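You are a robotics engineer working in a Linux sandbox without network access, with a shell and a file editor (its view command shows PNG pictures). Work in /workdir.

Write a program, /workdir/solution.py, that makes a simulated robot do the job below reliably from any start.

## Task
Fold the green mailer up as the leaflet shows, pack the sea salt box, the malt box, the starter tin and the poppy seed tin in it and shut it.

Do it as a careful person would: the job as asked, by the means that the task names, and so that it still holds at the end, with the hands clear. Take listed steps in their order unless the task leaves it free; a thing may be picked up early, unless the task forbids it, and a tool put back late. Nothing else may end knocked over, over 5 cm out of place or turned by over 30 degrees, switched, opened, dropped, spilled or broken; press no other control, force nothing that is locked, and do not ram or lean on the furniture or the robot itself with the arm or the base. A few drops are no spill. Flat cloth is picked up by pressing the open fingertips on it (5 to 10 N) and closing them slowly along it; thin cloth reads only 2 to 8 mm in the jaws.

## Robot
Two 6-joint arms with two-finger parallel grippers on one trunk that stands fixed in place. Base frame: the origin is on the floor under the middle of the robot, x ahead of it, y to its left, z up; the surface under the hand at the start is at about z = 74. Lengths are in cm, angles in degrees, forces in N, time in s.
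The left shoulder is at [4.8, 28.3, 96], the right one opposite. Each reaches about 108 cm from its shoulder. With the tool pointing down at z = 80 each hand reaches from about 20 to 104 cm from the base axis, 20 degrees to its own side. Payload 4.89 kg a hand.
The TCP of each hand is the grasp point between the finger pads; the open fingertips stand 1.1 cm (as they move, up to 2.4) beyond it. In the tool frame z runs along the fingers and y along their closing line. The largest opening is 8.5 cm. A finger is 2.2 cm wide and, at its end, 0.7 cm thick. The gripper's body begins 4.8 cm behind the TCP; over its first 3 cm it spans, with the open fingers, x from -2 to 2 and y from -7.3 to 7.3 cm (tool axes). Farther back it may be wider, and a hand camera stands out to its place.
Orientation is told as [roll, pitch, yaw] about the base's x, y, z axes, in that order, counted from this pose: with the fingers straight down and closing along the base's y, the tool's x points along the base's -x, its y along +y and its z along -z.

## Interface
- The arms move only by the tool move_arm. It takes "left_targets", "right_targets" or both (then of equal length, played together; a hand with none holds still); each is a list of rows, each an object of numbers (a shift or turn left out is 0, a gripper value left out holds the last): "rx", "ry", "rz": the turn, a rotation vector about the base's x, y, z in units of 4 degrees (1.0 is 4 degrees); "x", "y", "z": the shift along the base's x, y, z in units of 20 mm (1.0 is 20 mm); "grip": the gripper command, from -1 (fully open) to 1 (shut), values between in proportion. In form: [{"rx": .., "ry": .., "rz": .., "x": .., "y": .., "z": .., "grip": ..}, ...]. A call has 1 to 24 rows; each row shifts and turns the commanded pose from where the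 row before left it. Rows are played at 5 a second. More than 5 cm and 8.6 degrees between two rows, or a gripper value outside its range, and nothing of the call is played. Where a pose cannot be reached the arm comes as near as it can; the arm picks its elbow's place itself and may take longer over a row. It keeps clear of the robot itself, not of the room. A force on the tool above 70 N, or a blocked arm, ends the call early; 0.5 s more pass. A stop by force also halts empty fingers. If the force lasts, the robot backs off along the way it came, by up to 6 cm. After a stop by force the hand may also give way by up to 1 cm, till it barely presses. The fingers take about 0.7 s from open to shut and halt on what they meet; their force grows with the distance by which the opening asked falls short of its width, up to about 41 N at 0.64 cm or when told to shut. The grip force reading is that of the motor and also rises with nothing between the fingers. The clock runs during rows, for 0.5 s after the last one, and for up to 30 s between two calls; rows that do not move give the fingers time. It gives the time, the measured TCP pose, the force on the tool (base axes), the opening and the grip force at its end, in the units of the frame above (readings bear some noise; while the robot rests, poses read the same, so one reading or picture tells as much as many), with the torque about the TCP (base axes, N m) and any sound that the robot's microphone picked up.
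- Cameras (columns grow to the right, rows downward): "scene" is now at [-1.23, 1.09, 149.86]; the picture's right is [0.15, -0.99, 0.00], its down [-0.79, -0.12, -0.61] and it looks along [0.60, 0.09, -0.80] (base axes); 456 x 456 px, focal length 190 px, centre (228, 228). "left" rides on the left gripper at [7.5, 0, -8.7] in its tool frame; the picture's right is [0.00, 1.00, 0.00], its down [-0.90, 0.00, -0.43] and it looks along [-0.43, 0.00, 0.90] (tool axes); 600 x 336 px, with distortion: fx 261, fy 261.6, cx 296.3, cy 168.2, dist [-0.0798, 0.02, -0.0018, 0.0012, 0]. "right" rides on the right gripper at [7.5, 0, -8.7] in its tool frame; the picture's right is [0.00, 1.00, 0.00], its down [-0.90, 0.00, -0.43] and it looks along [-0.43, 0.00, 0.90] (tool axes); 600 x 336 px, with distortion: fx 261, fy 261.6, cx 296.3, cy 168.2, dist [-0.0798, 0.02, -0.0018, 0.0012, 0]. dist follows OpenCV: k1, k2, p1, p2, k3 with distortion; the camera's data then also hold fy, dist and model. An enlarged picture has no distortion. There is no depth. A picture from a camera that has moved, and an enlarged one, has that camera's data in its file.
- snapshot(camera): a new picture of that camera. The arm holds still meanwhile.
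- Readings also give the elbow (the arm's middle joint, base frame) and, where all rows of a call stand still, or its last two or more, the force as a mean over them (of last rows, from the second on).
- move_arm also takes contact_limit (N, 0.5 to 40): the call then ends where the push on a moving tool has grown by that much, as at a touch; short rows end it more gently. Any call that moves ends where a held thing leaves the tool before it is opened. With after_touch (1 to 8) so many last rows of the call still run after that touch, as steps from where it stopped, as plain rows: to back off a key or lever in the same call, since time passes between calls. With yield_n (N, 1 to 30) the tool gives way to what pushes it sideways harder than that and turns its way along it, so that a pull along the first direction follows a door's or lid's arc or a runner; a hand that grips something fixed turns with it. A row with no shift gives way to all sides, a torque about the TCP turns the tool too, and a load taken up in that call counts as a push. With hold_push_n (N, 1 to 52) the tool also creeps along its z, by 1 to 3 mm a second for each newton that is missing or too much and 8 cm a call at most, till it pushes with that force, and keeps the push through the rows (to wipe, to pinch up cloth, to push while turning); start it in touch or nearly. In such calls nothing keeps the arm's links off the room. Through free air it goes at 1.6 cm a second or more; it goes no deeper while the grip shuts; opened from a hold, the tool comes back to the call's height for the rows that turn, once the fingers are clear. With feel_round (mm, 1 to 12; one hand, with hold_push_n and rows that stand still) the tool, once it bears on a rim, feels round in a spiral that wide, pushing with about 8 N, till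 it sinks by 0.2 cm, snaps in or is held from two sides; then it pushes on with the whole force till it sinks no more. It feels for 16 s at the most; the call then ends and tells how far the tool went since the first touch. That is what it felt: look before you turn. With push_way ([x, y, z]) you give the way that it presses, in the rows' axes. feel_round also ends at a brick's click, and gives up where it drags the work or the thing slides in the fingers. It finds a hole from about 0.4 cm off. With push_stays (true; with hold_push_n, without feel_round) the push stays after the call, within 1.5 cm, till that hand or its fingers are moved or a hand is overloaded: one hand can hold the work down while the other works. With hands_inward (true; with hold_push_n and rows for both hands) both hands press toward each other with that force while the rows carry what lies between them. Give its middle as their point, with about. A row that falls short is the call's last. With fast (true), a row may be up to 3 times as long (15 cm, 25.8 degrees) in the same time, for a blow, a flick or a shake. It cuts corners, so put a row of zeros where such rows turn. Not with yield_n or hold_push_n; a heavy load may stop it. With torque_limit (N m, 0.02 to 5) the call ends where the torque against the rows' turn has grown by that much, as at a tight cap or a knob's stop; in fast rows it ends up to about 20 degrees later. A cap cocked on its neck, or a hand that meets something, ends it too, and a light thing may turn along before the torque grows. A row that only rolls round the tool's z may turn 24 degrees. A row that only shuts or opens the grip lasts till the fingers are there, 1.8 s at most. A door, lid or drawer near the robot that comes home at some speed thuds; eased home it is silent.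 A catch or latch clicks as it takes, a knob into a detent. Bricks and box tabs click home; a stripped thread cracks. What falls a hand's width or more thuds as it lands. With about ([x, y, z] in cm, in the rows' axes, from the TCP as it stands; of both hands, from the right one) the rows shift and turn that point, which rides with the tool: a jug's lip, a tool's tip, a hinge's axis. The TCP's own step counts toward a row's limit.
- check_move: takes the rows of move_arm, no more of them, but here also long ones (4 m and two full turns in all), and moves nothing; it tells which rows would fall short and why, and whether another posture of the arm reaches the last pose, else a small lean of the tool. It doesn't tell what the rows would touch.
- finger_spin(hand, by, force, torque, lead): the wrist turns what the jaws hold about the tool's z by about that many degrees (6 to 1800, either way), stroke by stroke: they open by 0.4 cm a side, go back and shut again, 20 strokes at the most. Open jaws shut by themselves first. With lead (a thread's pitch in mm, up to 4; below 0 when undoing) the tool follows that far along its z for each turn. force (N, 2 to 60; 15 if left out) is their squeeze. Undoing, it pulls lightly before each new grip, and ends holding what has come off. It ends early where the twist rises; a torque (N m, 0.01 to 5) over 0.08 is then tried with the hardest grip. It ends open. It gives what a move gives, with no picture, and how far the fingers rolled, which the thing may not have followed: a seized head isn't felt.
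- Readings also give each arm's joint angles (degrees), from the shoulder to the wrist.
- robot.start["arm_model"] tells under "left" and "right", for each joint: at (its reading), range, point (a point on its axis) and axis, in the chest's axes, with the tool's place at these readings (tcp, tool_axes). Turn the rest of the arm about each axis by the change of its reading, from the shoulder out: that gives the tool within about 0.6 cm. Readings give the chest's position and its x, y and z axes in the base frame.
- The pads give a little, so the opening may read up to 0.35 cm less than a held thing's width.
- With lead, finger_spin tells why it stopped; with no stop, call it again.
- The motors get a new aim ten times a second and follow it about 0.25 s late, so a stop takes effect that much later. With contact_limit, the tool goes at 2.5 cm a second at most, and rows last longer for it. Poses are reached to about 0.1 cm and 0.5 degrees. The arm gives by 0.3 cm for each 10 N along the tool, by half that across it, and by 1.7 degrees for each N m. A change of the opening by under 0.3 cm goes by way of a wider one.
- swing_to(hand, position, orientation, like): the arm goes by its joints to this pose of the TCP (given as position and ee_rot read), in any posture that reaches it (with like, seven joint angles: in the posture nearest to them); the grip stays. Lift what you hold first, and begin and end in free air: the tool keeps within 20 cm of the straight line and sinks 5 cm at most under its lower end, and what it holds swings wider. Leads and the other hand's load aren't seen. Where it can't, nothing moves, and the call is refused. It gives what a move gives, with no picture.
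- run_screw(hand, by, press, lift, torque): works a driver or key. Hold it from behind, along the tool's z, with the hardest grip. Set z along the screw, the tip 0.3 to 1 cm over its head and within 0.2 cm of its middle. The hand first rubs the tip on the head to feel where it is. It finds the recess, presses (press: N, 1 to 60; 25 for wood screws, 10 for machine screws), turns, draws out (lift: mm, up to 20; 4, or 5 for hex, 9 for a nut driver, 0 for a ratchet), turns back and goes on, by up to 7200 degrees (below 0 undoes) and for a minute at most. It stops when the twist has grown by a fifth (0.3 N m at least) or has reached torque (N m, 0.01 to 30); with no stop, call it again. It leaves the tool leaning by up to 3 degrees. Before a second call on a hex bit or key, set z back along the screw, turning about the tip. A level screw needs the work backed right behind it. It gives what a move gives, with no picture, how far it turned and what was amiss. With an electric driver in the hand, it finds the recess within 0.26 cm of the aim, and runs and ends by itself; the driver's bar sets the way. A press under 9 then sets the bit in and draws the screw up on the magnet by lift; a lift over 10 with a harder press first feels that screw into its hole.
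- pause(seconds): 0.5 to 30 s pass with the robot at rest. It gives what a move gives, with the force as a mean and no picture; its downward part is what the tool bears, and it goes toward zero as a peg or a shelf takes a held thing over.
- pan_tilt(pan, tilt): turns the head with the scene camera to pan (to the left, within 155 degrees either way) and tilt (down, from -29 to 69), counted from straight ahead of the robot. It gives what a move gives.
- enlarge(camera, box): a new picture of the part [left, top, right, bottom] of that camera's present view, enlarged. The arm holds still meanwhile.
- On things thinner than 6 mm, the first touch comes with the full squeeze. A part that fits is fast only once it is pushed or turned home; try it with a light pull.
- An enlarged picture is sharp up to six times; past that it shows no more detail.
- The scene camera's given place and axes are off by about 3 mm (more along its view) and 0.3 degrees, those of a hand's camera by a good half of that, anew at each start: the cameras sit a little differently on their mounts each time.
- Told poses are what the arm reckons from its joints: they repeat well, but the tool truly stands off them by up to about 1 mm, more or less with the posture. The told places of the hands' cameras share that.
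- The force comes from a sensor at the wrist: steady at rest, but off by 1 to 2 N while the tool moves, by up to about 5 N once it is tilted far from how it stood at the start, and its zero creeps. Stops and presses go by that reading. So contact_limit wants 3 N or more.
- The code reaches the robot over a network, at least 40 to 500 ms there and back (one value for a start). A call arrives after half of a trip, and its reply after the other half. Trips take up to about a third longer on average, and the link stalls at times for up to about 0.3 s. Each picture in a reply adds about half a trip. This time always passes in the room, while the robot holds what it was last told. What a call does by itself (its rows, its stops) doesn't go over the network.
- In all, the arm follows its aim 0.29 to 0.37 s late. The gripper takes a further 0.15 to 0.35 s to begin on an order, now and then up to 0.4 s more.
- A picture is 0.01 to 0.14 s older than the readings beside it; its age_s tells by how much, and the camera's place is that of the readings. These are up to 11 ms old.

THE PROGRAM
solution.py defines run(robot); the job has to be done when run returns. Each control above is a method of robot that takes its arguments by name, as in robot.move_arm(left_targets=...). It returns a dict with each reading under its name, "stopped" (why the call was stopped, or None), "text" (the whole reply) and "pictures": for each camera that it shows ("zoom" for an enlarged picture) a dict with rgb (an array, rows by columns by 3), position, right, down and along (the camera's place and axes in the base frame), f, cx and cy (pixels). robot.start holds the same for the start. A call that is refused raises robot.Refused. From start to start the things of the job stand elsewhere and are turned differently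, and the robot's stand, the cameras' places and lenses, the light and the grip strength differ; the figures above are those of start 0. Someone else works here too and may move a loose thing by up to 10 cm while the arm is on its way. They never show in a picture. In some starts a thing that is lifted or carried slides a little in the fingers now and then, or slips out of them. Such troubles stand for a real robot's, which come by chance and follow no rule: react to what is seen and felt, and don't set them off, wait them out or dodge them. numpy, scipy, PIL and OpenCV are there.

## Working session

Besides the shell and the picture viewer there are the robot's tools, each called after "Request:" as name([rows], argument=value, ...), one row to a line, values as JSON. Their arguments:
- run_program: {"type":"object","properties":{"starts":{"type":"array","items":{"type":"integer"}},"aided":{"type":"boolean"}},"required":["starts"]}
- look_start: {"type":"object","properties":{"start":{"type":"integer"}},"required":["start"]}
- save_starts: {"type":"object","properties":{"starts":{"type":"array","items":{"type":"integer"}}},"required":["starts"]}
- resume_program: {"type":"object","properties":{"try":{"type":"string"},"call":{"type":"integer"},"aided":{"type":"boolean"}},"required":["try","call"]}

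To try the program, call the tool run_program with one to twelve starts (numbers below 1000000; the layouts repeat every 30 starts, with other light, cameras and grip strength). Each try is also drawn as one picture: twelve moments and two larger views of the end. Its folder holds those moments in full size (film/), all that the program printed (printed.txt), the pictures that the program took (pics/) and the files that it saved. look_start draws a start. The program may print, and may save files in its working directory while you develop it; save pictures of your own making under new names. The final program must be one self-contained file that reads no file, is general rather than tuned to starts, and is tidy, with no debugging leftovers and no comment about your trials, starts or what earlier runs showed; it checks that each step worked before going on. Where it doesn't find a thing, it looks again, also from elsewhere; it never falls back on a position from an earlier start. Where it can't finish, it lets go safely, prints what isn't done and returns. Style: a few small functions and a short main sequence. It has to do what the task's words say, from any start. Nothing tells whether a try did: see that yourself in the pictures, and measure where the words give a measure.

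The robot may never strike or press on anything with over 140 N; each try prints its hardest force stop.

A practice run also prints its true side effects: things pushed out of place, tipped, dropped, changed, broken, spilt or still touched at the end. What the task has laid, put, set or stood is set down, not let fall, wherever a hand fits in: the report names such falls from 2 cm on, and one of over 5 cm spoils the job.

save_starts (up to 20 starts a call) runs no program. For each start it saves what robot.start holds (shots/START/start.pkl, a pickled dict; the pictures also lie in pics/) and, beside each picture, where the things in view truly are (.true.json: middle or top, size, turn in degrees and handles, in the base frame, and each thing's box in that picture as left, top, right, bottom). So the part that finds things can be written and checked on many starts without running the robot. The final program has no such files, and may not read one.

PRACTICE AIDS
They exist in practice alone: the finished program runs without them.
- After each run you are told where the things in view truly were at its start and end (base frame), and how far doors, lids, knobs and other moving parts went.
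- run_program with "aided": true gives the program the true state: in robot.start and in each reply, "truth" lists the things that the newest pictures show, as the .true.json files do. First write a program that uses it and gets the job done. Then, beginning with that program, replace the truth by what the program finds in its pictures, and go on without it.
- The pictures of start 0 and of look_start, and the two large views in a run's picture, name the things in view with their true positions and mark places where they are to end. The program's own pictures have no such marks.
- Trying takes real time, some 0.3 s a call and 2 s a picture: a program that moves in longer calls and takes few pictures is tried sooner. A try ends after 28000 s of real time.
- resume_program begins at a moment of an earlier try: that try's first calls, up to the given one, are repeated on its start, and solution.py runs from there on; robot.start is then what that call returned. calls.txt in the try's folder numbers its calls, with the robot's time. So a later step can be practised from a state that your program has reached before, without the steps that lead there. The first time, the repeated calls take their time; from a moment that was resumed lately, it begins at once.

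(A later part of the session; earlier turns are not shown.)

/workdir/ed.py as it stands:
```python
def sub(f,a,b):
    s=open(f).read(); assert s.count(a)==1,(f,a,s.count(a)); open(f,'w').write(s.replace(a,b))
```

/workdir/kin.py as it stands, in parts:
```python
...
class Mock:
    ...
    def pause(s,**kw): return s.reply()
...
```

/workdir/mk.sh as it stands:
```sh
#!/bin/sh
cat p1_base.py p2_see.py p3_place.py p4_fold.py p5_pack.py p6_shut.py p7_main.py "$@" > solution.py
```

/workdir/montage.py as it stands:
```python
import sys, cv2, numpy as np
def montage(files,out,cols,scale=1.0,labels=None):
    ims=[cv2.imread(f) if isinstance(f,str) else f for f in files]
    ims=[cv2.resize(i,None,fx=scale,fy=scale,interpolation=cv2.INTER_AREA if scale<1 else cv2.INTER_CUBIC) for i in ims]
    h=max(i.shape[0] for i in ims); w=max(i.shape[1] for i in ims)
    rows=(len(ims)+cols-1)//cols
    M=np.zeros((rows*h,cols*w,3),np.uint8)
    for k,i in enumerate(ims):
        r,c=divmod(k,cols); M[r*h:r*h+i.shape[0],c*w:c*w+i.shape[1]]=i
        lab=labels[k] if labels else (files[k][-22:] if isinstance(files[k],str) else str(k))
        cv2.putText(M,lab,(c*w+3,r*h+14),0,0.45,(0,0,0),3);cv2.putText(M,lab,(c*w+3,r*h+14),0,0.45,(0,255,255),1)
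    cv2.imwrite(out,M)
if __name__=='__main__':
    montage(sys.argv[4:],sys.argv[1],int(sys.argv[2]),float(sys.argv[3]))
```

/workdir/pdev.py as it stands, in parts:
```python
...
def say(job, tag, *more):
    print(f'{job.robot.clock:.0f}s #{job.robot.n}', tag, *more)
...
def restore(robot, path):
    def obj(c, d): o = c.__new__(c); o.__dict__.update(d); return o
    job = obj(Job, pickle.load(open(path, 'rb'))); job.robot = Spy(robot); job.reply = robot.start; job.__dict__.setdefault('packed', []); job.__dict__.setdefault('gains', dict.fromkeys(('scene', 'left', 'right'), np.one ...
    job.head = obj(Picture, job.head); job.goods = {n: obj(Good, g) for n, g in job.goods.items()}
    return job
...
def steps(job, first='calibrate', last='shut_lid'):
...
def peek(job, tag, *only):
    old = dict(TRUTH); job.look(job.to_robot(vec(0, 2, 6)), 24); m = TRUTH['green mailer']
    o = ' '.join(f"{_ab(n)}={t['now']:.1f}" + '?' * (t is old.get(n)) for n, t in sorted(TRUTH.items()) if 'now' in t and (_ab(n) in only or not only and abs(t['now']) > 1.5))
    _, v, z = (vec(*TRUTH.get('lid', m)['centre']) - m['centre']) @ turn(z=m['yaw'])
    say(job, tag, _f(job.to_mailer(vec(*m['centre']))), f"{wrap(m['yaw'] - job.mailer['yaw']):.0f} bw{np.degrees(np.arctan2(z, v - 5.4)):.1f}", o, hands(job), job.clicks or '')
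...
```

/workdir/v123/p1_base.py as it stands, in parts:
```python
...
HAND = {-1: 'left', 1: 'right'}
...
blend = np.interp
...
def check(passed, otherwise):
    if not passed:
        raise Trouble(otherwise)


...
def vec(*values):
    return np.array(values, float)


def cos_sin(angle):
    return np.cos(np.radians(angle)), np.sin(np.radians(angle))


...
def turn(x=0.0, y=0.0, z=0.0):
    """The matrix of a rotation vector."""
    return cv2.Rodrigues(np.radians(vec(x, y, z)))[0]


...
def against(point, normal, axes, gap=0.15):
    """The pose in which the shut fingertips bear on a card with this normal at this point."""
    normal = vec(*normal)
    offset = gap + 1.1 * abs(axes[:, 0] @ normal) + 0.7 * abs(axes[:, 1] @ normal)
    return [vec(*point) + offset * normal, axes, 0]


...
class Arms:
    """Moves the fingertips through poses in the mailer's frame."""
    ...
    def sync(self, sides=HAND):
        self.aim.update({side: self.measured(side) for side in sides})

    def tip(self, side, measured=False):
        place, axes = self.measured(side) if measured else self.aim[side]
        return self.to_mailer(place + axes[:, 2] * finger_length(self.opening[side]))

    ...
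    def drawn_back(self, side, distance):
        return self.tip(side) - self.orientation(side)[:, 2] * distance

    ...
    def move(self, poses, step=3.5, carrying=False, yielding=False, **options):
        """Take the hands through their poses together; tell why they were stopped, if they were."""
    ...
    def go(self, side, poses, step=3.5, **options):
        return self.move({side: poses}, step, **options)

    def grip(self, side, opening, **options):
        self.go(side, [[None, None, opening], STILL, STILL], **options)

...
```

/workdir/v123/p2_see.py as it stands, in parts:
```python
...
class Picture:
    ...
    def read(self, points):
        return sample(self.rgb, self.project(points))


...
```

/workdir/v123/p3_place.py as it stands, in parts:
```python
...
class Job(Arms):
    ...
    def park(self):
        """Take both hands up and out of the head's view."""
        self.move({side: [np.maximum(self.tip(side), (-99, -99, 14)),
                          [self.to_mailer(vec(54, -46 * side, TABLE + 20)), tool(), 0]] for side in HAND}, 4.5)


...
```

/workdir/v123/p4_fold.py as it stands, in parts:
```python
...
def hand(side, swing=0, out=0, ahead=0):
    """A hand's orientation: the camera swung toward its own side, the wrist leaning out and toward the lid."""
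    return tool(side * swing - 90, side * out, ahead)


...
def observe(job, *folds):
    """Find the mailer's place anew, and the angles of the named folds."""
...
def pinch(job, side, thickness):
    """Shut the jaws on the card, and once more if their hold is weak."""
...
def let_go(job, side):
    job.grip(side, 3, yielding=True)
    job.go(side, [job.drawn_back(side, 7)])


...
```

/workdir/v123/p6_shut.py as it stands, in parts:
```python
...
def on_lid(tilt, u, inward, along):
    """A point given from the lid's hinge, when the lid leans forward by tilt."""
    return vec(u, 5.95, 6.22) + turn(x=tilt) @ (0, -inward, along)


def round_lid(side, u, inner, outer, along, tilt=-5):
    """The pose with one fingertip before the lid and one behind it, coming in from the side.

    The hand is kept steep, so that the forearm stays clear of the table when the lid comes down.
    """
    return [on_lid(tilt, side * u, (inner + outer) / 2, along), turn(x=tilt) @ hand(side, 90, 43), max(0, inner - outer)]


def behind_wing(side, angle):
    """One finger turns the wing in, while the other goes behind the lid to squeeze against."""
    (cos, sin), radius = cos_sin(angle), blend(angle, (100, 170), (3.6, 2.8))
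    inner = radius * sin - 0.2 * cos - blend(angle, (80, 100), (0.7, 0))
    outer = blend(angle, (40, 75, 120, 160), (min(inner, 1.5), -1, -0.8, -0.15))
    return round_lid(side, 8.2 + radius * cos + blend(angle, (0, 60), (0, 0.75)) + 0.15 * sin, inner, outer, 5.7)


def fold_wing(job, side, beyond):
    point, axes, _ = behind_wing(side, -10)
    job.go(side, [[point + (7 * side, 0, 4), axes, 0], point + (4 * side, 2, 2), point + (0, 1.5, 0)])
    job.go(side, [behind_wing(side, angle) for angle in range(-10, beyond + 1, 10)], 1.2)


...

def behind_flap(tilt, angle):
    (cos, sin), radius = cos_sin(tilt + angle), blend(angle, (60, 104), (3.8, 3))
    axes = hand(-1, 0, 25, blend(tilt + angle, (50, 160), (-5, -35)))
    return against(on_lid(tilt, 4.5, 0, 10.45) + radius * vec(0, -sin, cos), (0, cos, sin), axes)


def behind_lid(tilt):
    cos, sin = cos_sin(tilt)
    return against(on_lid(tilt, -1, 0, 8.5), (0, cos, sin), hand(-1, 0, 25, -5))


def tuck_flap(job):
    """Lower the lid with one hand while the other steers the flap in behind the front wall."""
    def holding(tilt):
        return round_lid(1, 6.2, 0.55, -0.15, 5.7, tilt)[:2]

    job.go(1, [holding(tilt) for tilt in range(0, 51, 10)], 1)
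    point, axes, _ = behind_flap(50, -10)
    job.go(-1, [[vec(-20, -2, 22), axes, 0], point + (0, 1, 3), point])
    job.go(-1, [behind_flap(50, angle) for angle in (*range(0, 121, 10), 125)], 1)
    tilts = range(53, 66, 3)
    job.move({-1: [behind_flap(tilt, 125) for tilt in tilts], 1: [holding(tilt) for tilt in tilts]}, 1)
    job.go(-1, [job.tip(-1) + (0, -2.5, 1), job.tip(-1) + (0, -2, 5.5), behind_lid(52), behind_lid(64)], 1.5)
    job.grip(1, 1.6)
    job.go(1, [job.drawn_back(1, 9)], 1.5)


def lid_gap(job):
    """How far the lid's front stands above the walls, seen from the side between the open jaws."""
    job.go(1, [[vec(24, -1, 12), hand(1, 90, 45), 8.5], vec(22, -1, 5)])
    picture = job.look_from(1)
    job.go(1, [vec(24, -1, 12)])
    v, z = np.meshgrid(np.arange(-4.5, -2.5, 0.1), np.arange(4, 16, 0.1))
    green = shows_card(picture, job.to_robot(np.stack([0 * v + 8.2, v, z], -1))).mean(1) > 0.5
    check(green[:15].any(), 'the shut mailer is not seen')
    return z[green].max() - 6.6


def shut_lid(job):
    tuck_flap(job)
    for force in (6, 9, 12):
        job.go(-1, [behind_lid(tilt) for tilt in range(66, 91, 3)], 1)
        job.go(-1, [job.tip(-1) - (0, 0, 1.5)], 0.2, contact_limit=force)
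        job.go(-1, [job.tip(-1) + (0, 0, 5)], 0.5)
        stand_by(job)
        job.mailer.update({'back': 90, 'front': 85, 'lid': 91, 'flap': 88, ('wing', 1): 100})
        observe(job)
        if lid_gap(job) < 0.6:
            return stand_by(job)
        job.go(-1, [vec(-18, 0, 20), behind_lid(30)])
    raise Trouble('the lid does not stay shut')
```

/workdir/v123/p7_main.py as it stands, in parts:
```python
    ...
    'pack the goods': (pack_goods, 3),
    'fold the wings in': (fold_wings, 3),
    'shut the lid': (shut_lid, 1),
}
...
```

Request:
resume_program(try="122_start541", call=277, aided=true)

```text
start 541: the program crashed; ended at 598 s after 15 calls; force stops 0; side effects: kit box lid is still touched; kit box right dust is still touched; picture: runs/125_start541/film.png
truly, at the start (base frame, cm): green mailer middle [76.0, 1.8, 74.1], turned -56.0 degrees; sea salt box middle [84.5, 37.1, 74.9], turned 141.0 degrees; green mailer inside top [76.4, 2.0, 74.3], turned -56.0 degrees; malt box middle [97.6, -17.8, 74.9], turned 30.0 degrees; starter tin middle [74.8, 37.0, 74.9], turned 115.0 degrees; poppy seed tin middle [76.0, -28.5, 74.9], turned 123.0 degrees; green mailer front wall middle [69.0, -3.0, 74.1], turned to 0.0 degrees (shut 90.0, open 0.0); green mailer right front ear middle [75.5, -12.3, 74.1], turned to -0.0 degrees (shut 90.0, open 0.0); green mailer left front ear middle [62.8, 6.5, 74.1], turned to -0.0 degrees (shut 90.0, open 0.0); green mailer left inner wall middle [65.3, 17.6, 74.1], turned to 0.0 degrees (shut 90.0, open 0.0); green mailer left wall top middle [67.2, 14.8, 74.1], turned to 0.0 degrees (shut 90.0, open 0.0); green mailer right outer wall middle [83.0, -8.5, 74.1], turned to -0.0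 degrees (shut 90.0, open 0.0); green mailer left outer wall middle [69.1, 12.0, 74.1], turned to -0.0 degrees (shut 90.0, open 0.0); green mailer right wall top middle [84.8, -11.3, 74.1], turned to 0.0 degrees (shut 90.0, open 0.0); green mailer right inner wall middle [86.7, -14.1, 74.1], turned to 0.0 degrees (shut 90.0, open 0.0); green mailer left back ear middle [76.6, 15.8, 74.1], turned to 0.0 degrees (shut 90.0, open 0.0)
truly, at the end (base frame, cm): green mailer middle [70.6, 1.6, 74.1], turned -75.0 degrees; sea salt box middle [69.8, 4.5, 75.2], turned -164.0 degrees; green mailer inside top [70.9, 1.7, 74.3], turned -75.0 degrees; malt box middle [71.7, -1.1, 75.2], turned 14.0 degrees; starter tin middle [69.7, 4.6, 77.1], turned 99.0 degrees; poppy seed tin middle [71.6, -1.7, 77.1], turned 141.0 degrees; green mailer right lid wing middle [77.0, -2.9, 85.5], turned to 171.5 degrees (shut 90.0, open 0.0); green mailer lid middle [75.8, 3.0, 85.5], turned to -0.1 degrees (shut 90.0, open 0.0); green mailer right wall top middle [72.8, -7.1, 80.3], turned to 82.6 degrees (shut 90.0, open 0.0); green mailer left lid wing middle [73.2, 13.1, 85.5], turned to 1.5 degrees (shut 90.0, open 0.0); green mailer tuck flap middle [75.8, 3.0, 93.4], turned to 1.0 degrees (shut 90.0, open 0.0); green mailer right inner wall middle [72.7, -6.8, 77.3], turned to 96.7 degrees (shut 90.0, open 0.0); green mailer right outer wall middle [72.9, -7.4, 77.2], turned to 89.6 degrees (shut 90.0, open 0.0); green mailer back wall middle [75.8, 3.0, 77.2], turned to 89.7 degrees (shut 90.0, open 0.0); green mailer front wall middle [65.3, 0.2, 77.2], turned to 89.1 degrees (shut 90.0, open 0.0); green mailer left wall top middle [68.3, 10.3, 80.3], turned to 82.0 degrees (shut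 90.0, open 0.0)
truly, parts that move: green mailer front wall turns from 90 (shut) to 0 (open) degrees: 0 at the start, 0 to 89.3 on the way, 89.1 at the end; green mailer right front ear turns from 90 (shut) to 0 (open) degrees: -0 at the start, -0 to -0 on the way, -0 at the end; green mailer left front ear turns from 90 (shut) to 0 (open) degrees: -0 at the start, -0 to -0 on the way, -0 at the end; green mailer left inner wall turns from 90 (shut) to 0 (open) degrees: 0 at the start, 0 to 97.2 on the way, 97.2 at the end; green mailer left wall top turns from 90 (shut) to 0 (open) degrees: 0 at the start, 0 to 82 on the way, 82 at the end; green mailer right outer wall turns from 90 (shut) to 0 (open) degrees: -0 at the start, -0 to 89.6 on the way, 89.6 at the end; green mailer left outer wall turns from 90 (shut) to 0 (open) degrees: -0 at the start, -0 to 89.6 on the way, 89.6 at the end; green mailer right wall top turns from 90 (shut) to 0 (open) degrees: 0 at the start, 0 to 82.6 on the way, 82.6 at the end
Traceback (most recent call last):
  File "solution.py", line 1647, in run
    fold_wings(job)
    ~~~~~~~~~~^^^^^
  File "solution.py", line 1621, in fold_wings
    check(observe(job, ('wing', -1))[0] > 75, 'the left wing does not stay in')
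    ~~~~~^^^^^^^^^^^^^^^^^^^^^^^^^^^^^^^^^^^^^^^^^^^^^^^^^^^^^^^^^^^^^^^^^^^^^^
  File "solution.py", line 32, in check
    raise Trouble(otherwise)
<run_path>.Trouble: the left wing does not stay in
```

```bash
cd /workdir; cut -c1-220 runs/125_start541/log.txt
```

```text
564s #2 observe [71.7 3.2 -91.7] e[0.1 0.1]-1
572s #4 pinch w0.28 g18
581s #7 right [-0.1 0.5 0.2] -0 bw87.4 LLW=0.6 LID=-4.5 RLW=155.2 TF=1.0 l[-5.2 6.6 13.0] F[-3 -1 -1] w0.3 r[6.4 5.9 12.0] F[3 2 -0] w1.4 2
592s #12 left [1.6 -1.1 0.1] 17 bw90.2 LLW=1.5 LID=0.5 RLW=171.9 TF=1.0 l[-6.3 5.9 11.9] F[-1 -1 -1] w1.3 r[6.3 5.9 12.0] F[-1 3 1] w1.4 2
597s #15 observe [70.7 1.5 -76.0] e[0.1 0.1]-1 LW=1/2
```

```bash
cd /workdir; cat > main.py <<'E'
K = ('RLW', 'LID')
def run(robot):
    job = restore(robot, '/workdir/runs/122_start541/job_pack_goods.pkl')
    job.sync()
    job.park()
    observe(job)
    job.go(-1, [[vec(-24, 2, 22), hand(-1, 90, 45), 5], round_lid(-1, 13, 2.5, -2.5, 14.5),
                round_lid(-1, 5.2, 2.5, -2.5, 6.8)])
    pinch(job, -1, 0.3)
    def back(top):
        job.go(1, [behind_wing(1, angle) for angle in range(top, 74, -10)], 1.2)
        peek(job, 'rest', *K)
    def fwd(top):
        job.go(1, [behind_wing(1, angle) for angle in range(80, top + 1, 10)], 1.2)
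    fold_wing(job, 1, 160); peek(job, '160', *K); back(160)
    fwd(160); job.robot.pause(seconds=20); peek(job, '160 long', *K); back(160)
    fwd(170); peek(job, '170', *K); back(170)
    fwd(170); pinch(job, 1, 0.7); peek(job, 'pinch', *K); job.grip(1, 1.3); back(160)
    fwd(170); pinch(job, 1, 0.7); job.robot.pause(seconds=10); peek(job, 'pinch 10', *K); job.grip(1, 1.3); back(160)
    fwd(170); pinch(job, 1, 0.7); job.robot.pause(seconds=30); peek(job, 'pinch 30', *K); job.grip(1, 1.3); back(160)
E
./mk.sh pdev.py main.py
```

```text
(no output)
```

Request:
resume_program(try="122_start541", call=277, aided=true)

```text
start 541: the program ran to its end; ended at 710 s after 42 calls; force stops 0; side effects: kit box lid is still touched; kit box left dust is still touched; picture: runs/126_start541/film.png
truly, at the start (base frame, cm): green mailer middle [76.0, 1.8, 74.1], turned -56.0 degrees; sea salt box middle [84.5, 37.1, 74.9], turned 141.0 degrees; green mailer inside top [76.4, 2.0, 74.3], turned -56.0 degrees; malt box middle [97.6, -17.8, 74.9], turned 30.0 degrees; starter tin middle [74.8, 37.0, 74.9], turned 115.0 degrees; poppy seed tin middle [76.0, -28.5, 74.9], turned 123.0 degrees; green mailer front wall middle [69.0, -3.0, 74.1], turned to 0.0 degrees (shut 90.0, open 0.0); green mailer right front ear middle [75.5, -12.3, 74.1], turned to -0.0 degrees (shut 90.0, open 0.0); green mailer left front ear middle [62.8, 6.5, 74.1], turned to -0.0 degrees (shut 90.0, open 0.0); green mailer left inner wall middle [65.3, 17.6, 74.1], turned to 0.0 degrees (shut 90.0, open 0.0); green mailer left wall top middle [67.2, 14.8, 74.1], turned to 0.0 degrees (shut 90.0, open 0.0); green mailer right outer wall middle [83.0, -8.5, 74.1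], turned to -0.0 degrees (shut 90.0, open 0.0); green mailer left outer wall middle [69.1, 12.0, 74.1], turned to -0.0 degrees (shut 90.0, open 0.0); green mailer right wall top middle [84.8, -11.3, 74.1], turned to 0.0 degrees (shut 90.0, open 0.0); green mailer right inner wall middle [86.7, -14.1, 74.1], turned to 0.0 degrees (shut 90.0, open 0.0); green mailer left back ear middle [76.6, 15.8, 74.1], turned to 0.0 degrees (shut 90.0, open 0.0)
truly, at the end (base frame, cm): green mailer middle [72.2, 3.2, 74.1], turned -92.0 degrees; sea salt box middle [72.6, 6.3, 75.2], turned 179.0 degrees; green mailer inside top [72.6, 3.2, 74.3], turned -92.0 degrees; malt box middle [72.5, 0.2, 75.2], turned -1.0 degrees; starter tin middle [72.8, 6.6, 77.1], turned 82.0 degrees; poppy seed tin middle [72.3, -0.3, 77.1], turned 127.0 degrees; green mailer right lid wing middle [75.7, -4.6, 85.7], turned to 103.5 degrees (shut 90.0, open 0.0); green mailer left lid wing middle [78.4, 13.5, 85.5], turned to 0.1 degrees (shut 90.0, open 0.0); green mailer lid middle [78.1, 3.0, 85.5], turned to -4.0 degrees (shut 90.0, open 0.0); green mailer tuck flap middle [78.7, 3.0, 93.4], turned to 0.9 degrees (shut 90.0, open 0.0); green mailer right wall top middle [72.0, -5.8, 80.3], turned to 82.6 degrees (shut 90.0, open 0.0); green mailer left wall top middle [72.5, 12.2, 80.3], turned to 82.1 degrees (shut 90.0, open 0.0); green mailer right outer wall middle [71.9, -6.1, 77.2], turned to 89.6 degrees (shut 90.0, open 0.0); green mailer right inner wall middle [72.0, -5.4, 77.3], turned to 96.7 degrees (shut 90.0, open 0.0); green mailer left inner wall middle [72.5, 11.8, 77.3], turned to 97.2 degrees (shut 90.0, open 0.0); green mailer left outer wall middle [72.5, 12.6, 77.2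], turned to 89.6 degrees (shut 90.0, open 0.0)
truly, parts that move: green mailer front wall turns from 90 (shut) to 0 (open) degrees: 0 at the start, 0 to 89.3 on the way, 89.3 at the end; green mailer right front ear turns from 90 (shut) to 0 (open) degrees: -0 at the start, -0 to -0 on the way, -0 at the end; green mailer left front ear turns from 90 (shut) to 0 (open) degrees: -0 at the start, -0 to -0 on the way, -0 at the end; green mailer left inner wall turns from 90 (shut) to 0 (open) degrees: 0 at the start, 0 to 97.2 on the way, 97.2 at the end; green mailer left wall top turns from 90 (shut) to 0 (open) degrees: 0 at the start, 0 to 82.1 on the way, 82.1 at the end; green mailer right outer wall turns from 90 (shut) to 0 (open) degrees: -0 at the start, -0 to 89.6 on the way, 89.6 at the end; green mailer left outer wall turns from 90 (shut) to 0 (open) degrees: -0 at the start, -0 to 89.6 on the way, 89.6 at the end; green mailer right wall top turns from 90 (shut) to 0 (open) degrees: 0 at the start, 0 to 82.6 on the way, 82.6 at the end
```

```bash
cd /workdir; cut -c1-220 runs/126_start541/log.txt
```

```text
564s #2 observe [71.7 3.2 -91.7] e[0.1 0.1]-1
571s #4 pinch w0.33 g18
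581s #7 160 [-0.1 0.5 0.2] -0 bw87.4 LID=-4.5 RLW=156.9 l[-5.2 6.5 13.0] F[-2 -2 -2] w0.3 r[6.3 5.9 12.0] F[1 3 -0] w1.2 2
585s #9 rest [-0.0 0.5 0.2] -0 bw87.4 LID=-4.4 RLW=85.6 l[-5.2 6.5 13.0] F[-0 -2 -2] w0.3 r[9.8 5.5 12.0] F[-1 2 1] w3.9 2
609s #12 160 long [-0.0 0.5 0.1] -0 bw87.5 LID=-4.4 RLW=156.1 l[-5.3 6.5 13.0] F[-3 -1 -2] w0.3 r[6.4 5.9 12.0] F[3 2 -1] w1.1 2
612s #14 rest [-0.0 0.6 0.2] -0 bw88.0 LID=-4.4 RLW=92.0 l[-5.2 6.6 13.0] F[-0 0 -1] w0.3 r[9.8 5.5 12.0] F[-1 1 0] w3.8 2
616s #16 170 [-0.2 0.5 0.2] -0 bw87.4 LID=-4.2 RLW=167.5 l[-5.3 6.5 13.0] F[-4 -1 -1] w0.3 r[6.3 6.2 12.0] F[2 2 1] w0.8 2
620s #18 rest [-0.0 0.5 0.2] -0 bw87.4 LID=-4.3 RLW=96.1 l[-5.2 6.5 13.0] F[-0 -0 -1] w0.3 r[9.7 5.5 12.0] F[-1 3 0] w3.9 2
625s #20 pinch w0.65 g21
625s #21 pinch [-0.1 0.4 0.2] -0 bw87.4 LID=-4.4 RLW=172.0 l[-5.2 6.5 13.0] F[-3 -1 -1] w0.3 r[6.3 6.2 12.0] F[2 3 1] w0.7 2
631s #24 rest [-0.0 0.6 0.2] -0 bw88.0 LID=-4.3 RLW=101.2 l[-5.2 6.5 13.0] F[-0 0 -2] w0.3 r[9.7 5.5 12.0] F[-1 2 1] w3.9 2
644s #28 pinch w0.65 g24
655s #30 pinch 10 [-0.1 0.4 0.2] -0 bw87.4 LID=-4.4 RLW=172.0 l[-5.2 6.5 13.0] F[-1 -1 -1] w0.3 r[6.3 6.2 12.0] F[0 3 1] w0.7 2
661s #33 rest [-0.0 0.5 0.2] -0 bw87.4 LID=-4.1 RLW=103.5 l[-5.2 6.5 13.0] F[-0 0 -1] w0.3 r[9.7 5.5 12.0] F[-1 2 0] w3.9 2
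674s #37 pinch w0.65 g24
704s #39 pinch 30 [-0.1 0.4 0.2] -0 bw87.4 LID=-4.3 RLW=172.0 l[-5.2 6.5 13.0] F[-0 -2 -1] w0.3 r[6.3 6.2 12.0] F[-1 3 1] w0.7 2
709s #42 rest [-0.0 0.5 0.2] -0 bw87.4 LID=-4.0 RLW=103.5 l[-5.2 6.5 13.0] F[-1 0 -1] w0.3 r[9.7 5.5 12.0] F[-1 2 0] w3.8 2
```

```bash
cd /workdir
cat > main.py <<'E'
def round_flap(tilt, angle, radius=1.8, opening=None):
    cos, sin = cos_sin(tilt + angle)
    return [on_lid(tilt, 1, 0, 10.45) + radius * vec(0, -sin, cos), turn(x=tilt + angle) @ hand(-1, 90, 25), opening]

def holding(tilt):
    return round_lid(1, 6.2, 1.18, -0.15, 5.7, tilt)[:2]

def fold_wings(job):
    job.park()
    observe(job)
    job.go(1, [[vec(24, 2, 22), hand(1, 90, 45), 5], round_lid(1, 13, 2.5, -2.5, 13), round_lid(1, 6.2, 2.5, -2.5, 5.7)])
    pinch(job, 1, 0.3)
    fold_wing(job, -1, 160)
    job.go(-1, [behind_wing(-1, angle) for angle in range(160, 74, -10)], 1.2)
    job.go(-1, [job.drawn_back(-1, 6)])
    peek(job, 'left', *K)
    point, axes, _ = behind_flap(-5, -10)
    job.go(-1, [[vec(-14, 6, 27), axes, 0], point + (0, 1, 4), point])
    job.go(-1, [behind_flap(-5, angle) for angle in range(0, 121, 10)], 1)
    peek(job, 'crease', *K)
    job.go(-1, [behind_flap(-5, angle) for angle in range(120, 59, -10)] + [round_flap(-5, 45, 9, 4)], 1.5)
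    peek(job, 'rest', *K)
    job.go(-1, [round_flap(-5, 60, 8), round_flap(-5, 60)])
    pinch(job, -1, 0.3)
    job.go(-1, [round_flap(-5, angle) for angle in range(60, 29, -10)], 1)
    peek(job, 'pinched', *K)
    job.grip(1, 4)
    job.go(1, [job.drawn_back(1, 11)])
    fold_wing(job, 1, 160)
    peek(job, 'right', *K)
    job.mailer.update({('wing', -1): 88, ('wing', 1): 160})

def tuck_flap(job):
    tilts = range(0, 51, 10)
    job.move({1: [holding(tilt) for tilt in tilts], -1: [round_flap(tilt, 30) for tilt in tilts]}, 1)
    peek(job, 'tilted', *K)
    job.grip(-1, 3)
    job.go(-1, [job.drawn_back(-1, 6)])
    peek(job, 'released', *K)
    point, axes, _ = behind_flap(50, 30)
    job.go(-1, [[point + (0, -3, 5), axes, 0], point])
    for a in ((40, 50, 60), (70, 80, 90), (100, 110, 120, 125)):
        job.go(-1, [behind_flap(50, angle) for angle in a], 1)
        peek(job, f'flap{a[-1]}', *K)
    tilts = range(53, 66, 3)
    job.move({-1: [behind_flap(tilt, 125) for tilt in tilts], 1: [holding(tilt) for tilt in tilts]}, 1)
    peek(job, 'lowered', *K)
    job.go(-1, [job.tip(-1) + (0, -2.5, 1), job.tip(-1) + (0, -2, 5.5), behind_lid(52), behind_lid(64)], 1.5)
    peek(job, 'onlid', *K)
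    job.grip(1, 1.8)
    job.go(1, [job.drawn_back(1, 9)], 1.5)
    peek(job, 'free', *K)

K = ('RLW', 'LLW', 'LID', 'TF')
def run(robot):
    job = restore(robot, '/workdir/runs/122_start541/job_pack_goods.pkl')
    job.sync()
    try:
        fold_wings(job)
        shut_lid(job)
    except Trouble as t:
        say(job, 'TROUBLE', t); peek(job, 'end', *K)
E
./mk.sh pdev.py main.py
```

```text
(no output)
```

Request:
resume_program(try="122_start541", call=277, aided=true)

```text
start 541: the program ran to its end; ended at 673 s after 53 calls; force stops 0; side effects: none; picture: runs/127_start541/film.png
truly, at the start (base frame, cm): green mailer middle [76.0, 1.8, 74.1], turned -56.0 degrees; sea salt box middle [84.5, 37.1, 74.9], turned 141.0 degrees; green mailer inside top [76.4, 2.0, 74.3], turned -56.0 degrees; malt box middle [97.6, -17.8, 74.9], turned 30.0 degrees; starter tin middle [74.8, 37.0, 74.9], turned 115.0 degrees; poppy seed tin middle [76.0, -28.5, 74.9], turned 123.0 degrees; green mailer front wall middle [69.0, -3.0, 74.1], turned to 0.0 degrees (shut 90.0, open 0.0); green mailer right front ear middle [75.5, -12.3, 74.1], turned to -0.0 degrees (shut 90.0, open 0.0); green mailer left front ear middle [62.8, 6.5, 74.1], turned to -0.0 degrees (shut 90.0, open 0.0); green mailer left inner wall middle [65.3, 17.6, 74.1], turned to 0.0 degrees (shut 90.0, open 0.0); green mailer left wall top middle [67.2, 14.8, 74.1], turned to 0.0 degrees (shut 90.0, open 0.0); green mailer right outer wall middle [83.0, -8.5, 74.1], turned to -0.0 degrees (shut 90.0, open 0.0); green mailer left outer wall middle [69.1, 12.0, 74.1], turned to -0.0 degrees (shut 90.0, open 0.0); green mailer right wall top middle [84.8, -11.3, 74.1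], turned to 0.0 degrees (shut 90.0, open 0.0); green mailer right inner wall middle [86.7, -14.1, 74.1], turned to 0.0 degrees (shut 90.0, open 0.0); green mailer left back ear middle [76.6, 15.8, 74.1], turned to 0.0 degrees (shut 90.0, open 0.0)
truly, at the end (base frame, cm): green mailer middle [72.2, 3.1, 74.1], turned -94.0 degrees; green mailer inside top [72.6, 3.1, 74.3], turned -94.0 degrees; malt box middle [72.4, 0.1, 75.2], turned -4.0 degrees; starter tin middle [72.7, 6.3, 77.1], turned 81.0 degrees; poppy seed tin middle [72.5, -0.4, 77.1], turned 124.0 degrees; blue handle middle [70.9, 46.0, 77.0], turned 0.0 degrees; green mailer left wall top middle [72.9, 12.1, 80.2], turned to 93.8 degrees (shut 90.0, open 0.0); green mailer right wall top middle [71.5, -5.8, 80.3], turned to 82.6 degrees (shut 90.0, open 0.0); green mailer right front ear middle [68.2, -5.6, 77.3], turned to 89.4 degrees (shut 90.0, open 0.0); green mailer left outer wall middle [72.9, 12.5, 77.2], turned to 89.6 degrees (shut 90.0, open 0.0); green mailer right outer wall middle [71.5, -6.2, 77.2], turned to 89.6 degrees (shut 90.0, open 0.0); green mailer left inner wall middle [72.9, 11.8, 77.2], turned to 85.5 degrees (shut 90.0, open 0.0); green mailer left lid wing middle [72.9, 11.4, 77.8], turned to 89.0 degrees (shut 90.0, open 0.0); green mailer right inner wall middle [71.5, -5.5, 77.3], turned to 96.6 degrees (shut 90.0, open 0.0); red handle middle [80.9, 45.0, 77.0], turned 0.0 degrees; green mailer right lid wing middle [71.7, -4.9, 77.8], turned to 93.9 degrees (shut 90.0, open 0.0)
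truly, parts that move: green mailer front wall turns from 90 (shut) to 0 (open) degrees: 0 at the start, 0 to 89.3 on the way, 84.7 at the end; green mailer right front ear turns from 90 (shut) to 0 (open) degrees: -0 at the start, -0 to 89.5 on the way, 89.4 at the end; green mailer left front ear turns from 90 (shut) to 0 (open) degrees: -0 at the start, -0 to -0 on the way, -0 at the end; green mailer left inner wall turns from 90 (shut) to 0 (open) degrees: 0 at the start, 0 to 97.2 on the way, 85.5 at the end; green mailer left wall top turns from 90 (shut) to 0 (open) degrees: 0 at the start, 0 to 95 on the way, 93.8 at the end; green mailer right outer wall turns from 90 (shut) to 0 (open) degrees: -0 at the start, -0 to 89.6 on the way, 89.6 at the end; green mailer left outer wall turns from 90 (shut) to 0 (open) degrees: -0 at the start, -0 to 89.6 on the way, 89.6 at the end; green mailer right wall top turns from 90 (shut) to 0 (open) degrees: 0 at the start, 0 to 82.6 on the way, 82.6 at the end
```

```bash
cd /workdir; cut -c1-220 runs/127_start541/log.txt; python3 montage.py m.png 5 0.75 $(ls runs/127_start541/pics/*_zoom.png | sort | tail -15)
```

```text
564s #2 observe [71.7 3.2 -91.7] e[0.1 0.1]-1
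571s #4 pinch w0.33 g19
584s #9 left [-0.1 0.5 0.2] -0 bw88.0 LLW=83.7 LID=-4.2 RLW=0.1 TF=1.0 l[-13.8 5.9 16.4] F[-1 -0 -2] w3.8 r[6.2 6.4 11.9] F[-0 2 1] w0.3 2
593s #12 crease [-0.0 0.5 0.1] 1 bw88.0 LLW=83.7 LID=-3.4 RLW=-0.1 TF=113.9 l[4.5 3.9 16.0] F[-0 -0 4] w0.0 r[6.3 6.4 11.9] F[-0 3 1] w0.3 2
598s #14 rest [-0.1 0.5 0.1] -0 bw88.0 LLW=83.7 LID=-4.1 RLW=-0.1 TF=60.1 l[1.0 1.1 23.6] F[1 0 -1] w4.0 r[6.2 6.4 11.9] F[-1 3 0] w0.3 2
603s #16 pinch w0.28 g18
605s #18 pinched [-0.1 0.5 0.2] -0 bw88.0 LLW=83.7 LID=-4.4 RLW=-0.1 TF=29.8 l[1.0 6.1 18.2] F[-1 -2 -1] w0.3 r[6.2 6.4 11.9] F[1 3 0] w0.3 2
   stop: stopped in row 19 (right hand): the held thing left the tool
618s #24 right [-0.2 0.5 0.2] -0 bw87.4 LLW=83.6 LID=-4.5 RLW=159.6 TF=30.0 l[0.9 6.1 18.3] F[-0 -1 -0] w0.3 r[6.3 6.0 11.9] F[0 4 0] w1.1 2
624s #26 tilted [-0.1 0.2 0.1] -0 bw112.6 LLW=87.8 LID=47.3 RLW=156.9 TF=32.5 l[0.9 -4.0 13.5] F[-1 -1 3] w0.3 r[6.3 1.3 9.5] F[3 5 1] w1.4 2
628s #29 released [-0.1 0.2 0.1] -0 bw112.4 LLW=87.8 LID=46.7 RLW=156.4 TF=46.8 l[-1.6 -9.2 14.2] F[1 2 -1] w3.0 r[6.3 1.2 9.5] F[1 4 2] w1.4 2
635s #32 flap60 [-0.1 0.2 0.1] -0 bw112.6 LLW=87.9 LID=47.0 RLW=156.5 TF=65.7 l[4.5 -5.8 12.1] F[0 1 1] w0.0 r[6.3 1.2 9.5] F[2 3 1] w1.4 2
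637s #34 flap90 [-0.1 0.4 0.1] -1 bw112.6 LLW=88.0 LID=46.9 RLW=156.1 TF=90.9 l[4.5 -4.9 11.1] F[-0 -3 2] w0.0 r[6.3 1.3 9.5] F[3 5 1] w1.4 2
639s #36 flap125 [-0.0 0.7 0.1] -1 bw113.1 LLW=88.0 LID=48.0 RLW=155.7 TF=118.9 l[4.5 -3.7 10.2] F[-0 -5 3] w0.0 r[6.3 1.3 9.5] F[2 6 1] w1.4 2
641s #38 lowered [-0.1 0.9 0.1] -2 bw120.3 LLW=88.4 LID=63.9 RLW=155.6 TF=120.5 l[4.5 -4.3 7.5] F[-0 -4 1] w0.0 r[6.3 0.6 8.2] F[3 9 3] w1.4 2
645s #40 onlid [-0.1 0.8 0.1] -2 bw119.8 LLW=88.4 LID=63.5 RLW=155.4 TF=100.6 l[-1.0 -1.2 10.8] F[0 -0 -1] w0.0 r[6.2 0.5 8.2] F[1 4 3] w1.4 2
649s #43 free [-0.0 0.7 0.1] -3 bw119.9 LLW=88.3 LID=62.1 RLW=94.0 TF=100.5 l[-1.0 -1.2 10.9] F[-1 0 1] w0.0 r[12.4 -5.4 11.0] F[1 5 0] w1.8 2
661s #48 observe [72.3 3.0 -94.6] e[0.1 0.1]-1
669s #52 lid_gap -0.30 err [0.07 0.10] -0.6 | BW=91 FW=85 LIW=86 LLW=89 LOW=90 LWT=94 LID=91 RFE=89 RIW=97 RLW=94 ROW=90 RWT=83 TF=88
```

View /workdir/m.png

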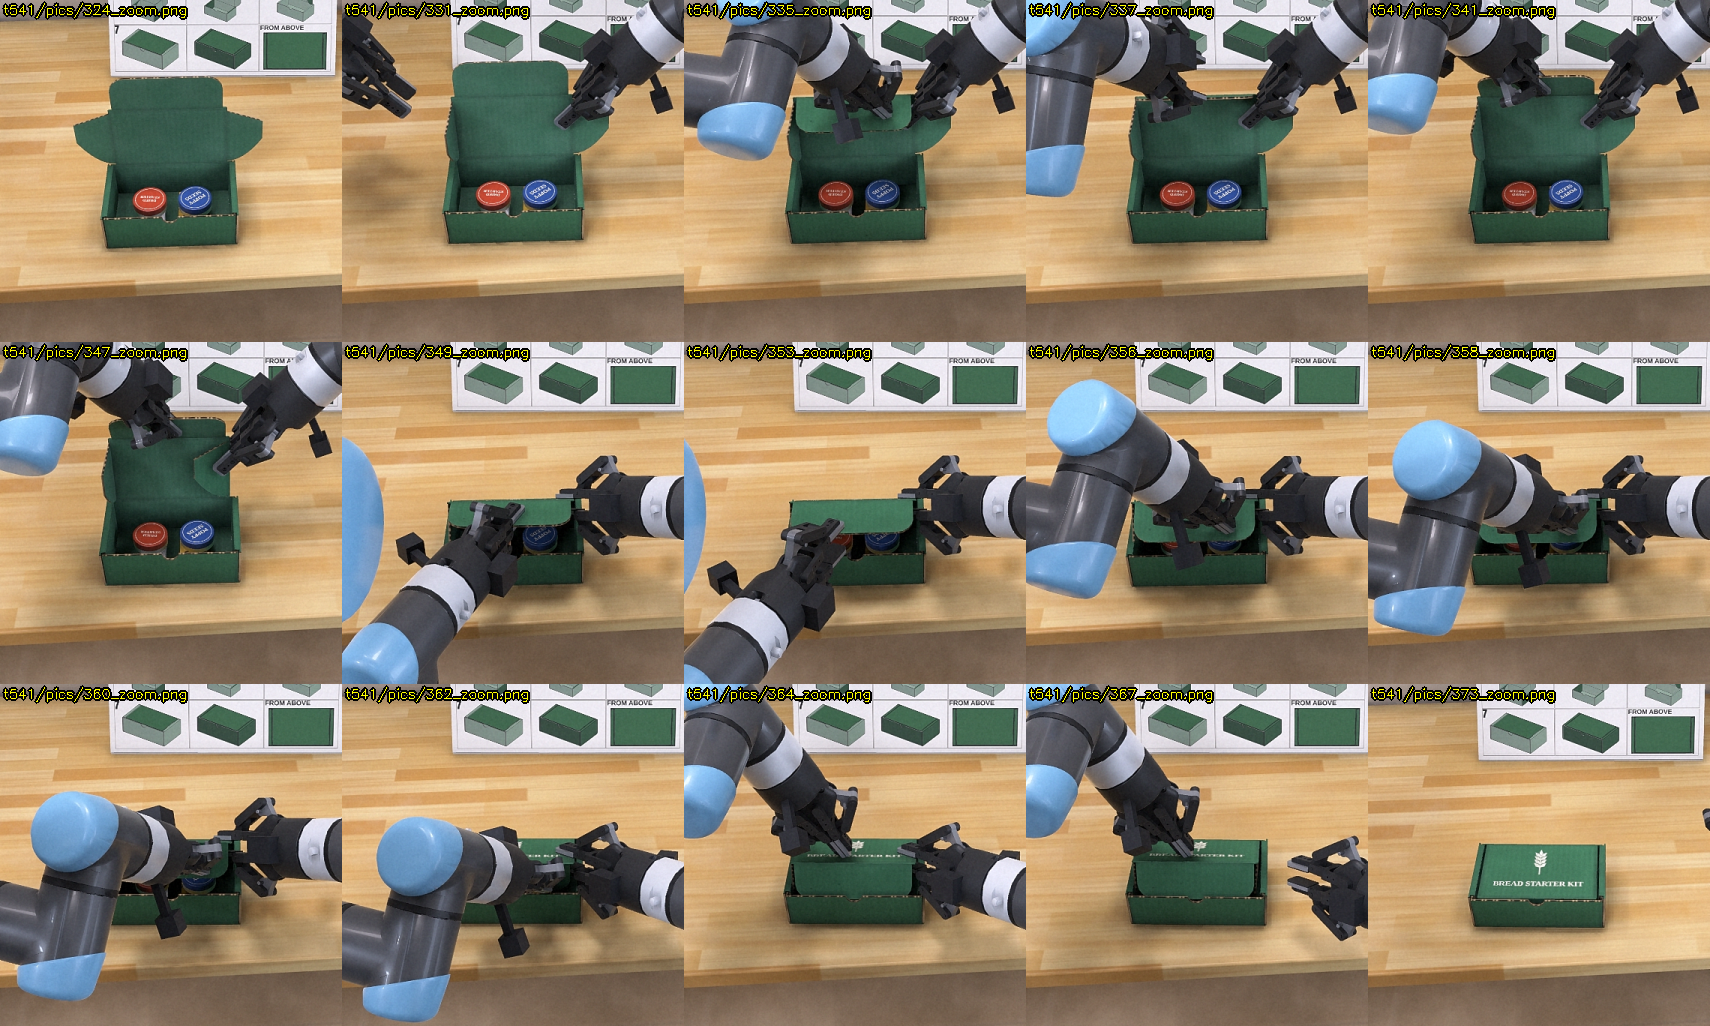

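```bash
cd /workdir; sed -n '/    def park/,/^$/p' solution.py; sed -n '/^def stand_by/,/^def /p' solution.py; sed -n '/^def let_go/,/^def /p' solution.py | head -12; sed -n '/^def find_fold/,/^def /p' solution.py; sed -n '/^def fit_mailer/,/^def /p' solution.py; cat ed.py; grep -h "SAVED pack_goods" -B1 runs/1[12][23]_*/log.txt | grep observe | sed 's/.*observe //; s/ e.*//' | tr '\n' ' '
```

```text
    def park(self):
        """Take both hands up and out of the head's view."""
        self.move({side: [np.maximum(self.tip(side), (-99, -99, 14)),
                          [self.to_mailer(vec(54, -46 * side, TABLE + 20)), tool(), 0]] for side in HAND}, 4.5)

def stand_by(job, sides=HAND):
    """Take the hands out to the sides of the mailer."""
    job.move({side: [[vec(27 * side, -8, 14), hand(side), 0]] for side in sides})


def observe(job, *folds):
def let_go(job, side):
    job.grip(side, 3, yielding=True)
    job.go(side, [job.drawn_back(side, 7)])


def pinch_front_wall(job, side):
def find_fold(picture, mailer, fold, angles):
    """The angle of a fold at which the panels' cut edges, which are brown, lie best on those in a picture."""
    def lines(panels, width):
        pixels = [np.int32(np.round(picture.project(corners))) for corners in panels]
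        return cv2.polylines(np.zeros(green.shape, np.uint8), pixels, True, 1, width) > 0

    green = np.clip(greenness(cv2.GaussianBlur(picture.rgb, (0, 0), 0.8)), 0, 0.2)
    edges = cv2.dilate(green, np.ones((7, 7))) - cv2.erode(green, np.ones((3, 3))) - 0.025
    flat, bent = (outlines({**mailer, fold: angle}) for angle in (0, 90))
    edges[lines([one for one, other in zip(flat, bent) if np.allclose(one, other)], 9)] = 0
    return max(angles, key=lambda angle: edges[lines(outlines({**mailer, fold: angle}), 1)].sum())


TABLE = 74.0
CELL = 0.5
GRID = np.stack(np.meshgrid(np.arange(35, 125, CELL), np.arange(-70, 70, CELL), 0, indexing='ij'), -1)[:, :, 0]


def on_grid(points):
def fit_mailer(picture, guess, free, span=16):
    """Fit the values named in free (each with its likely error) to the outline in a picture.

    The outline may also be shrunk all round, as the green ends a little before the card does.
    Also tells how many points of the outline were found where they should be.
    """
    green = greenness(cv2.GaussianBlur(picture.rgb, (0, 0), 0.8))
    mailer, free = {**dict.fromkeys(free, 0), **guess, 'shrunk': 0.7}, {**free, 'shrunk': 0.7}
    start, prior = vec(*(mailer[name] for name in free)), np.diag(1 / vec(*free.values()))

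    def projected(state):
        return np.concatenate([picture.project(points[name] @ axes.T + shift)
                               for name, (axes, shift) in frames(state).items()]) - state['shrunk'] * normals

    for width in np.geomspace(span, 3, 8):
        points, normals = silhouette(picture, mailer)
        check(len(normals), 'the mailer is out of sight')
        pixels = projected(mailer)
        offsets = find_edges(green, pixels, normals, int(width))
        slopes = np.array([np.sum((projected({**mailer, name: mailer[name] + 0.05}) - pixels) * normals, 1) / 0.05
                           for name in free]).T
        known, values = np.isfinite(offsets), vec(*(mailer[name] for name in free))
        change = np.zeros(len(free))
        for _ in range(4):
            weights = 0.3 / np.hypot(1, (offsets - slopes @ change)[known] / (width / 4))
            change = np.linalg.lstsq(np.r_[slopes[known] * weights[:, None], prior],
                                     np.r_[offsets[known] * weights, prior @ (start - values)], rcond=None)[0]
        mailer.update(zip(free, values + change))
    return mailer, np.sum(np.abs(offsets) < 2)


def find_fold(picture, mailer, fold, angles):
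def sub(f,a,b):
    s=open(f).read(); assert s.count(a)==1,(f,a,s.count(a)); open(f,'w').write(s.replace(a,b))
[72.5 3.6 -92.1] [77.2 -1.5 -88.8] [71.8 -6.0 -90.4] [72.2 3.8 -91.9] [72.0 -2.6 -90.5] [72.5 -7.8 -89.7] [72.3 -6.9 -90.7] [72.4 -5.3 -87.8] [72.1 -8.5 -89.7] [72.0 -0.3 -90.9] [77.5 -3.1 -89.1] [71.7 3.2 -91.7] [72.3 -3.2 -90.1] [72.4 -8.6 -89.7] [72.1 -6.8 -89.1] [72.2 -8.1 -90.3] [72.4 -8.8 -89.2] [72.1 -0.5 -88.9] [77.1 -4.1 -90.8] [77.2 2.1 -92.9] [72.1 6.6 -91.2] [71.8 -1.2 -89.5] [72.5 3.4 -92.5] 
```

```bash
cd /workdir; python3 - <<'E'
from ed import sub
s=open('p6_shut.py').read()
a=s.index('def fold_wing(job'); b=s.index('def lid_gap')
new='''def behind_flap(tilt, angle):
    (cos, sin), radius = cos_sin(tilt + angle), blend(angle, (60, 104), (3.8, 3))
    axes = hand(-1, 0, 25, blend(tilt + angle, (50, 160), (-5, -35)))
    return against(on_lid(tilt, 4.5, 0, 10.45) + radius * vec(0, -sin, cos), (0, cos, sin), axes)


def round_flap(tilt, angle, radius=1.8):
    """The pose in which the left hand's jaws take the flap from its free edge."""
    cos, sin = cos_sin(tilt + angle)
    return [on_lid(tilt, 1, 0, 10.45) + radius * vec(0, -sin, cos), turn(x=tilt + angle) @ hand(-1, 90, 25)]


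def behind_lid(tilt):
    cos, sin = cos_sin(tilt)
    return against(on_lid(tilt, -1, 0, 8.5), (0, cos, sin), hand(-1, 0, 25, -5))


def fold_wing(job, side):
    """Bend a wing so far in that it springs back to square."""
    point, axes, _ = behind_wing(side, -10)
    job.go(side, [[point + (7 * side, 0, 4), axes, 0], point + (4 * side, 2, 2), point + (0, 1.5, 0)])
    job.go(side, [behind_wing(side, angle) for angle in range(-10, 161, 10)], 1.2)
    job.go(side, [behind_wing(side, angle) for angle in (160, 160, *range(160, 69, -10))], 1.2)
    job.go(side, [job.drawn_back(side, 6)])
    job.mailer['wing', side] = 88
    check(observe(job, ('wing', side))[0] > 75, f'the {HAND[side]} wing does not stay in')


def fold_flap_and_left_wing(job):
    """The right hand holds the lid, across the wing that is still flat."""
    job.park()
    observe(job)
    job.go(1, [[vec(24, 2, 22), hand(1, 90, 45), 5], round_lid(1, 13, 2.5, -2.5, 13), round_lid(1, 6.2, 2.5, -2.5, 5.7)])
    pinch(job, 1, 0.3)
    point, axes, _ = behind_flap(-5, -10)
    job.go(-1, [[vec(-20, 4, 27), axes, 0], point + (0, 1, 5), point])
    job.go(-1, [behind_flap(-5, angle) for angle in range(0, 121, 10)], 1)
    job.go(-1, [job.tip(-1) + (0, -2, 8), vec(-20, 0, 25)])
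    job.mailer['flap'] = 60
    check(observe(job, 'flap')[0] > 30, 'the flap does not stay bent')
    fold_wing(job, -1)
    let_go(job, 1)


def fold_right_wing(job):
    """The left hand takes the lid by its flap, and keeps hold of it."""
    job.park()
    observe(job)
    point, axes = round_flap(3, 54, 9)
    job.go(-1, [[point + (-14, -2, 3), axes, 4], point])
    job.go(-1, [round_flap(3, 54)], 1.5)
    pinch(job, -1, 0.3)
    job.go(-1, [round_flap(-5, 30)], 1)
    job.mailer['flap'] = 30
    fold_wing(job, 1)


def tuck_flap(job):
    """Lower the lid with one hand while the other steers the flap in behind the front wall.

    The lid is held by the spring of its wing alone: a wing that is pinched flat stays bent too far.
    """
    def holding(tilt):
        return round_lid(1, 6.2, 1.2, -0.15, 5.7, tilt)

    job.go(1, [behind_wing(1, angle) for angle in range(70, 161, 10)], 1.2)
    tilts = range(0, 51, 10)
    job.move({-1: [round_flap(tilt, 30) for tilt in tilts], 1: [holding(tilt)[:2] for tilt in tilts]}, 1)
    let_go(job, -1)
    point, axes, _ = behind_flap(50, 30)
    job.go(-1, [[point + (0, -3, 5), axes, 0], point])
    job.go(-1, [behind_flap(50, angle) for angle in range(40, 121, 10)], 1)
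    tilts = range(53, 66, 3)
    job.move({-1: [behind_flap(tilt, 120) for tilt in tilts], 1: [holding(tilt)[:2] for tilt in tilts]}, 1)
    job.go(-1, [job.tip(-1) + (0, -2.5, 1), job.tip(-1) + (0, -2, 5.5), behind_lid(52), behind_lid(64)], 1.5)
    job.grip(1, 1.8)
    job.go(1, [job.drawn_back(1, 9)], 1.5)


'''
new=new.replace("round_lid(1, 6.2, 1.2, -0.15, 5.7, tilt)\n","round_lid(1, 6.2, 1.2, -0.15, 5.7, tilt)[:2]\n").replace("holding(tilt)[:2]","holding(tilt)")
s=s[:a]+new+s[b:]
s=s.replace("'flap': 88, ('wing', 1): 100})","'flap': 88})")
open('p6_shut.py','w').write(s)
sub('p7_main.py',"    'fold the wings in': (fold_wings, 3),\n","    'fold the flap and the left wing in': (fold_flap_and_left_wing, 3),\n    'fold the right wing in': (fold_right_wing, 3),\n")
E
cat > main.py <<'E'
def run(robot):
    job = restore(robot, '/workdir/runs/122_start541/job_pack_goods.pkl')
    job.sync()
    K = ('RLW', 'LLW', 'LID', 'TF')
    old = Arms.move
    def mv(self, *a, **k):
        r = old(self, *a, **k)
        if self.tip(1)[2] < 11 and abs(self.tip(1)[0]) < 8: peek(self, 'mv', *K)
        return r
    Arms.move = mv
    steps(job, 'fold_flap_and_left_wing')
E
./mk.sh pdev.py main.py
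```

```text
(no output)
```

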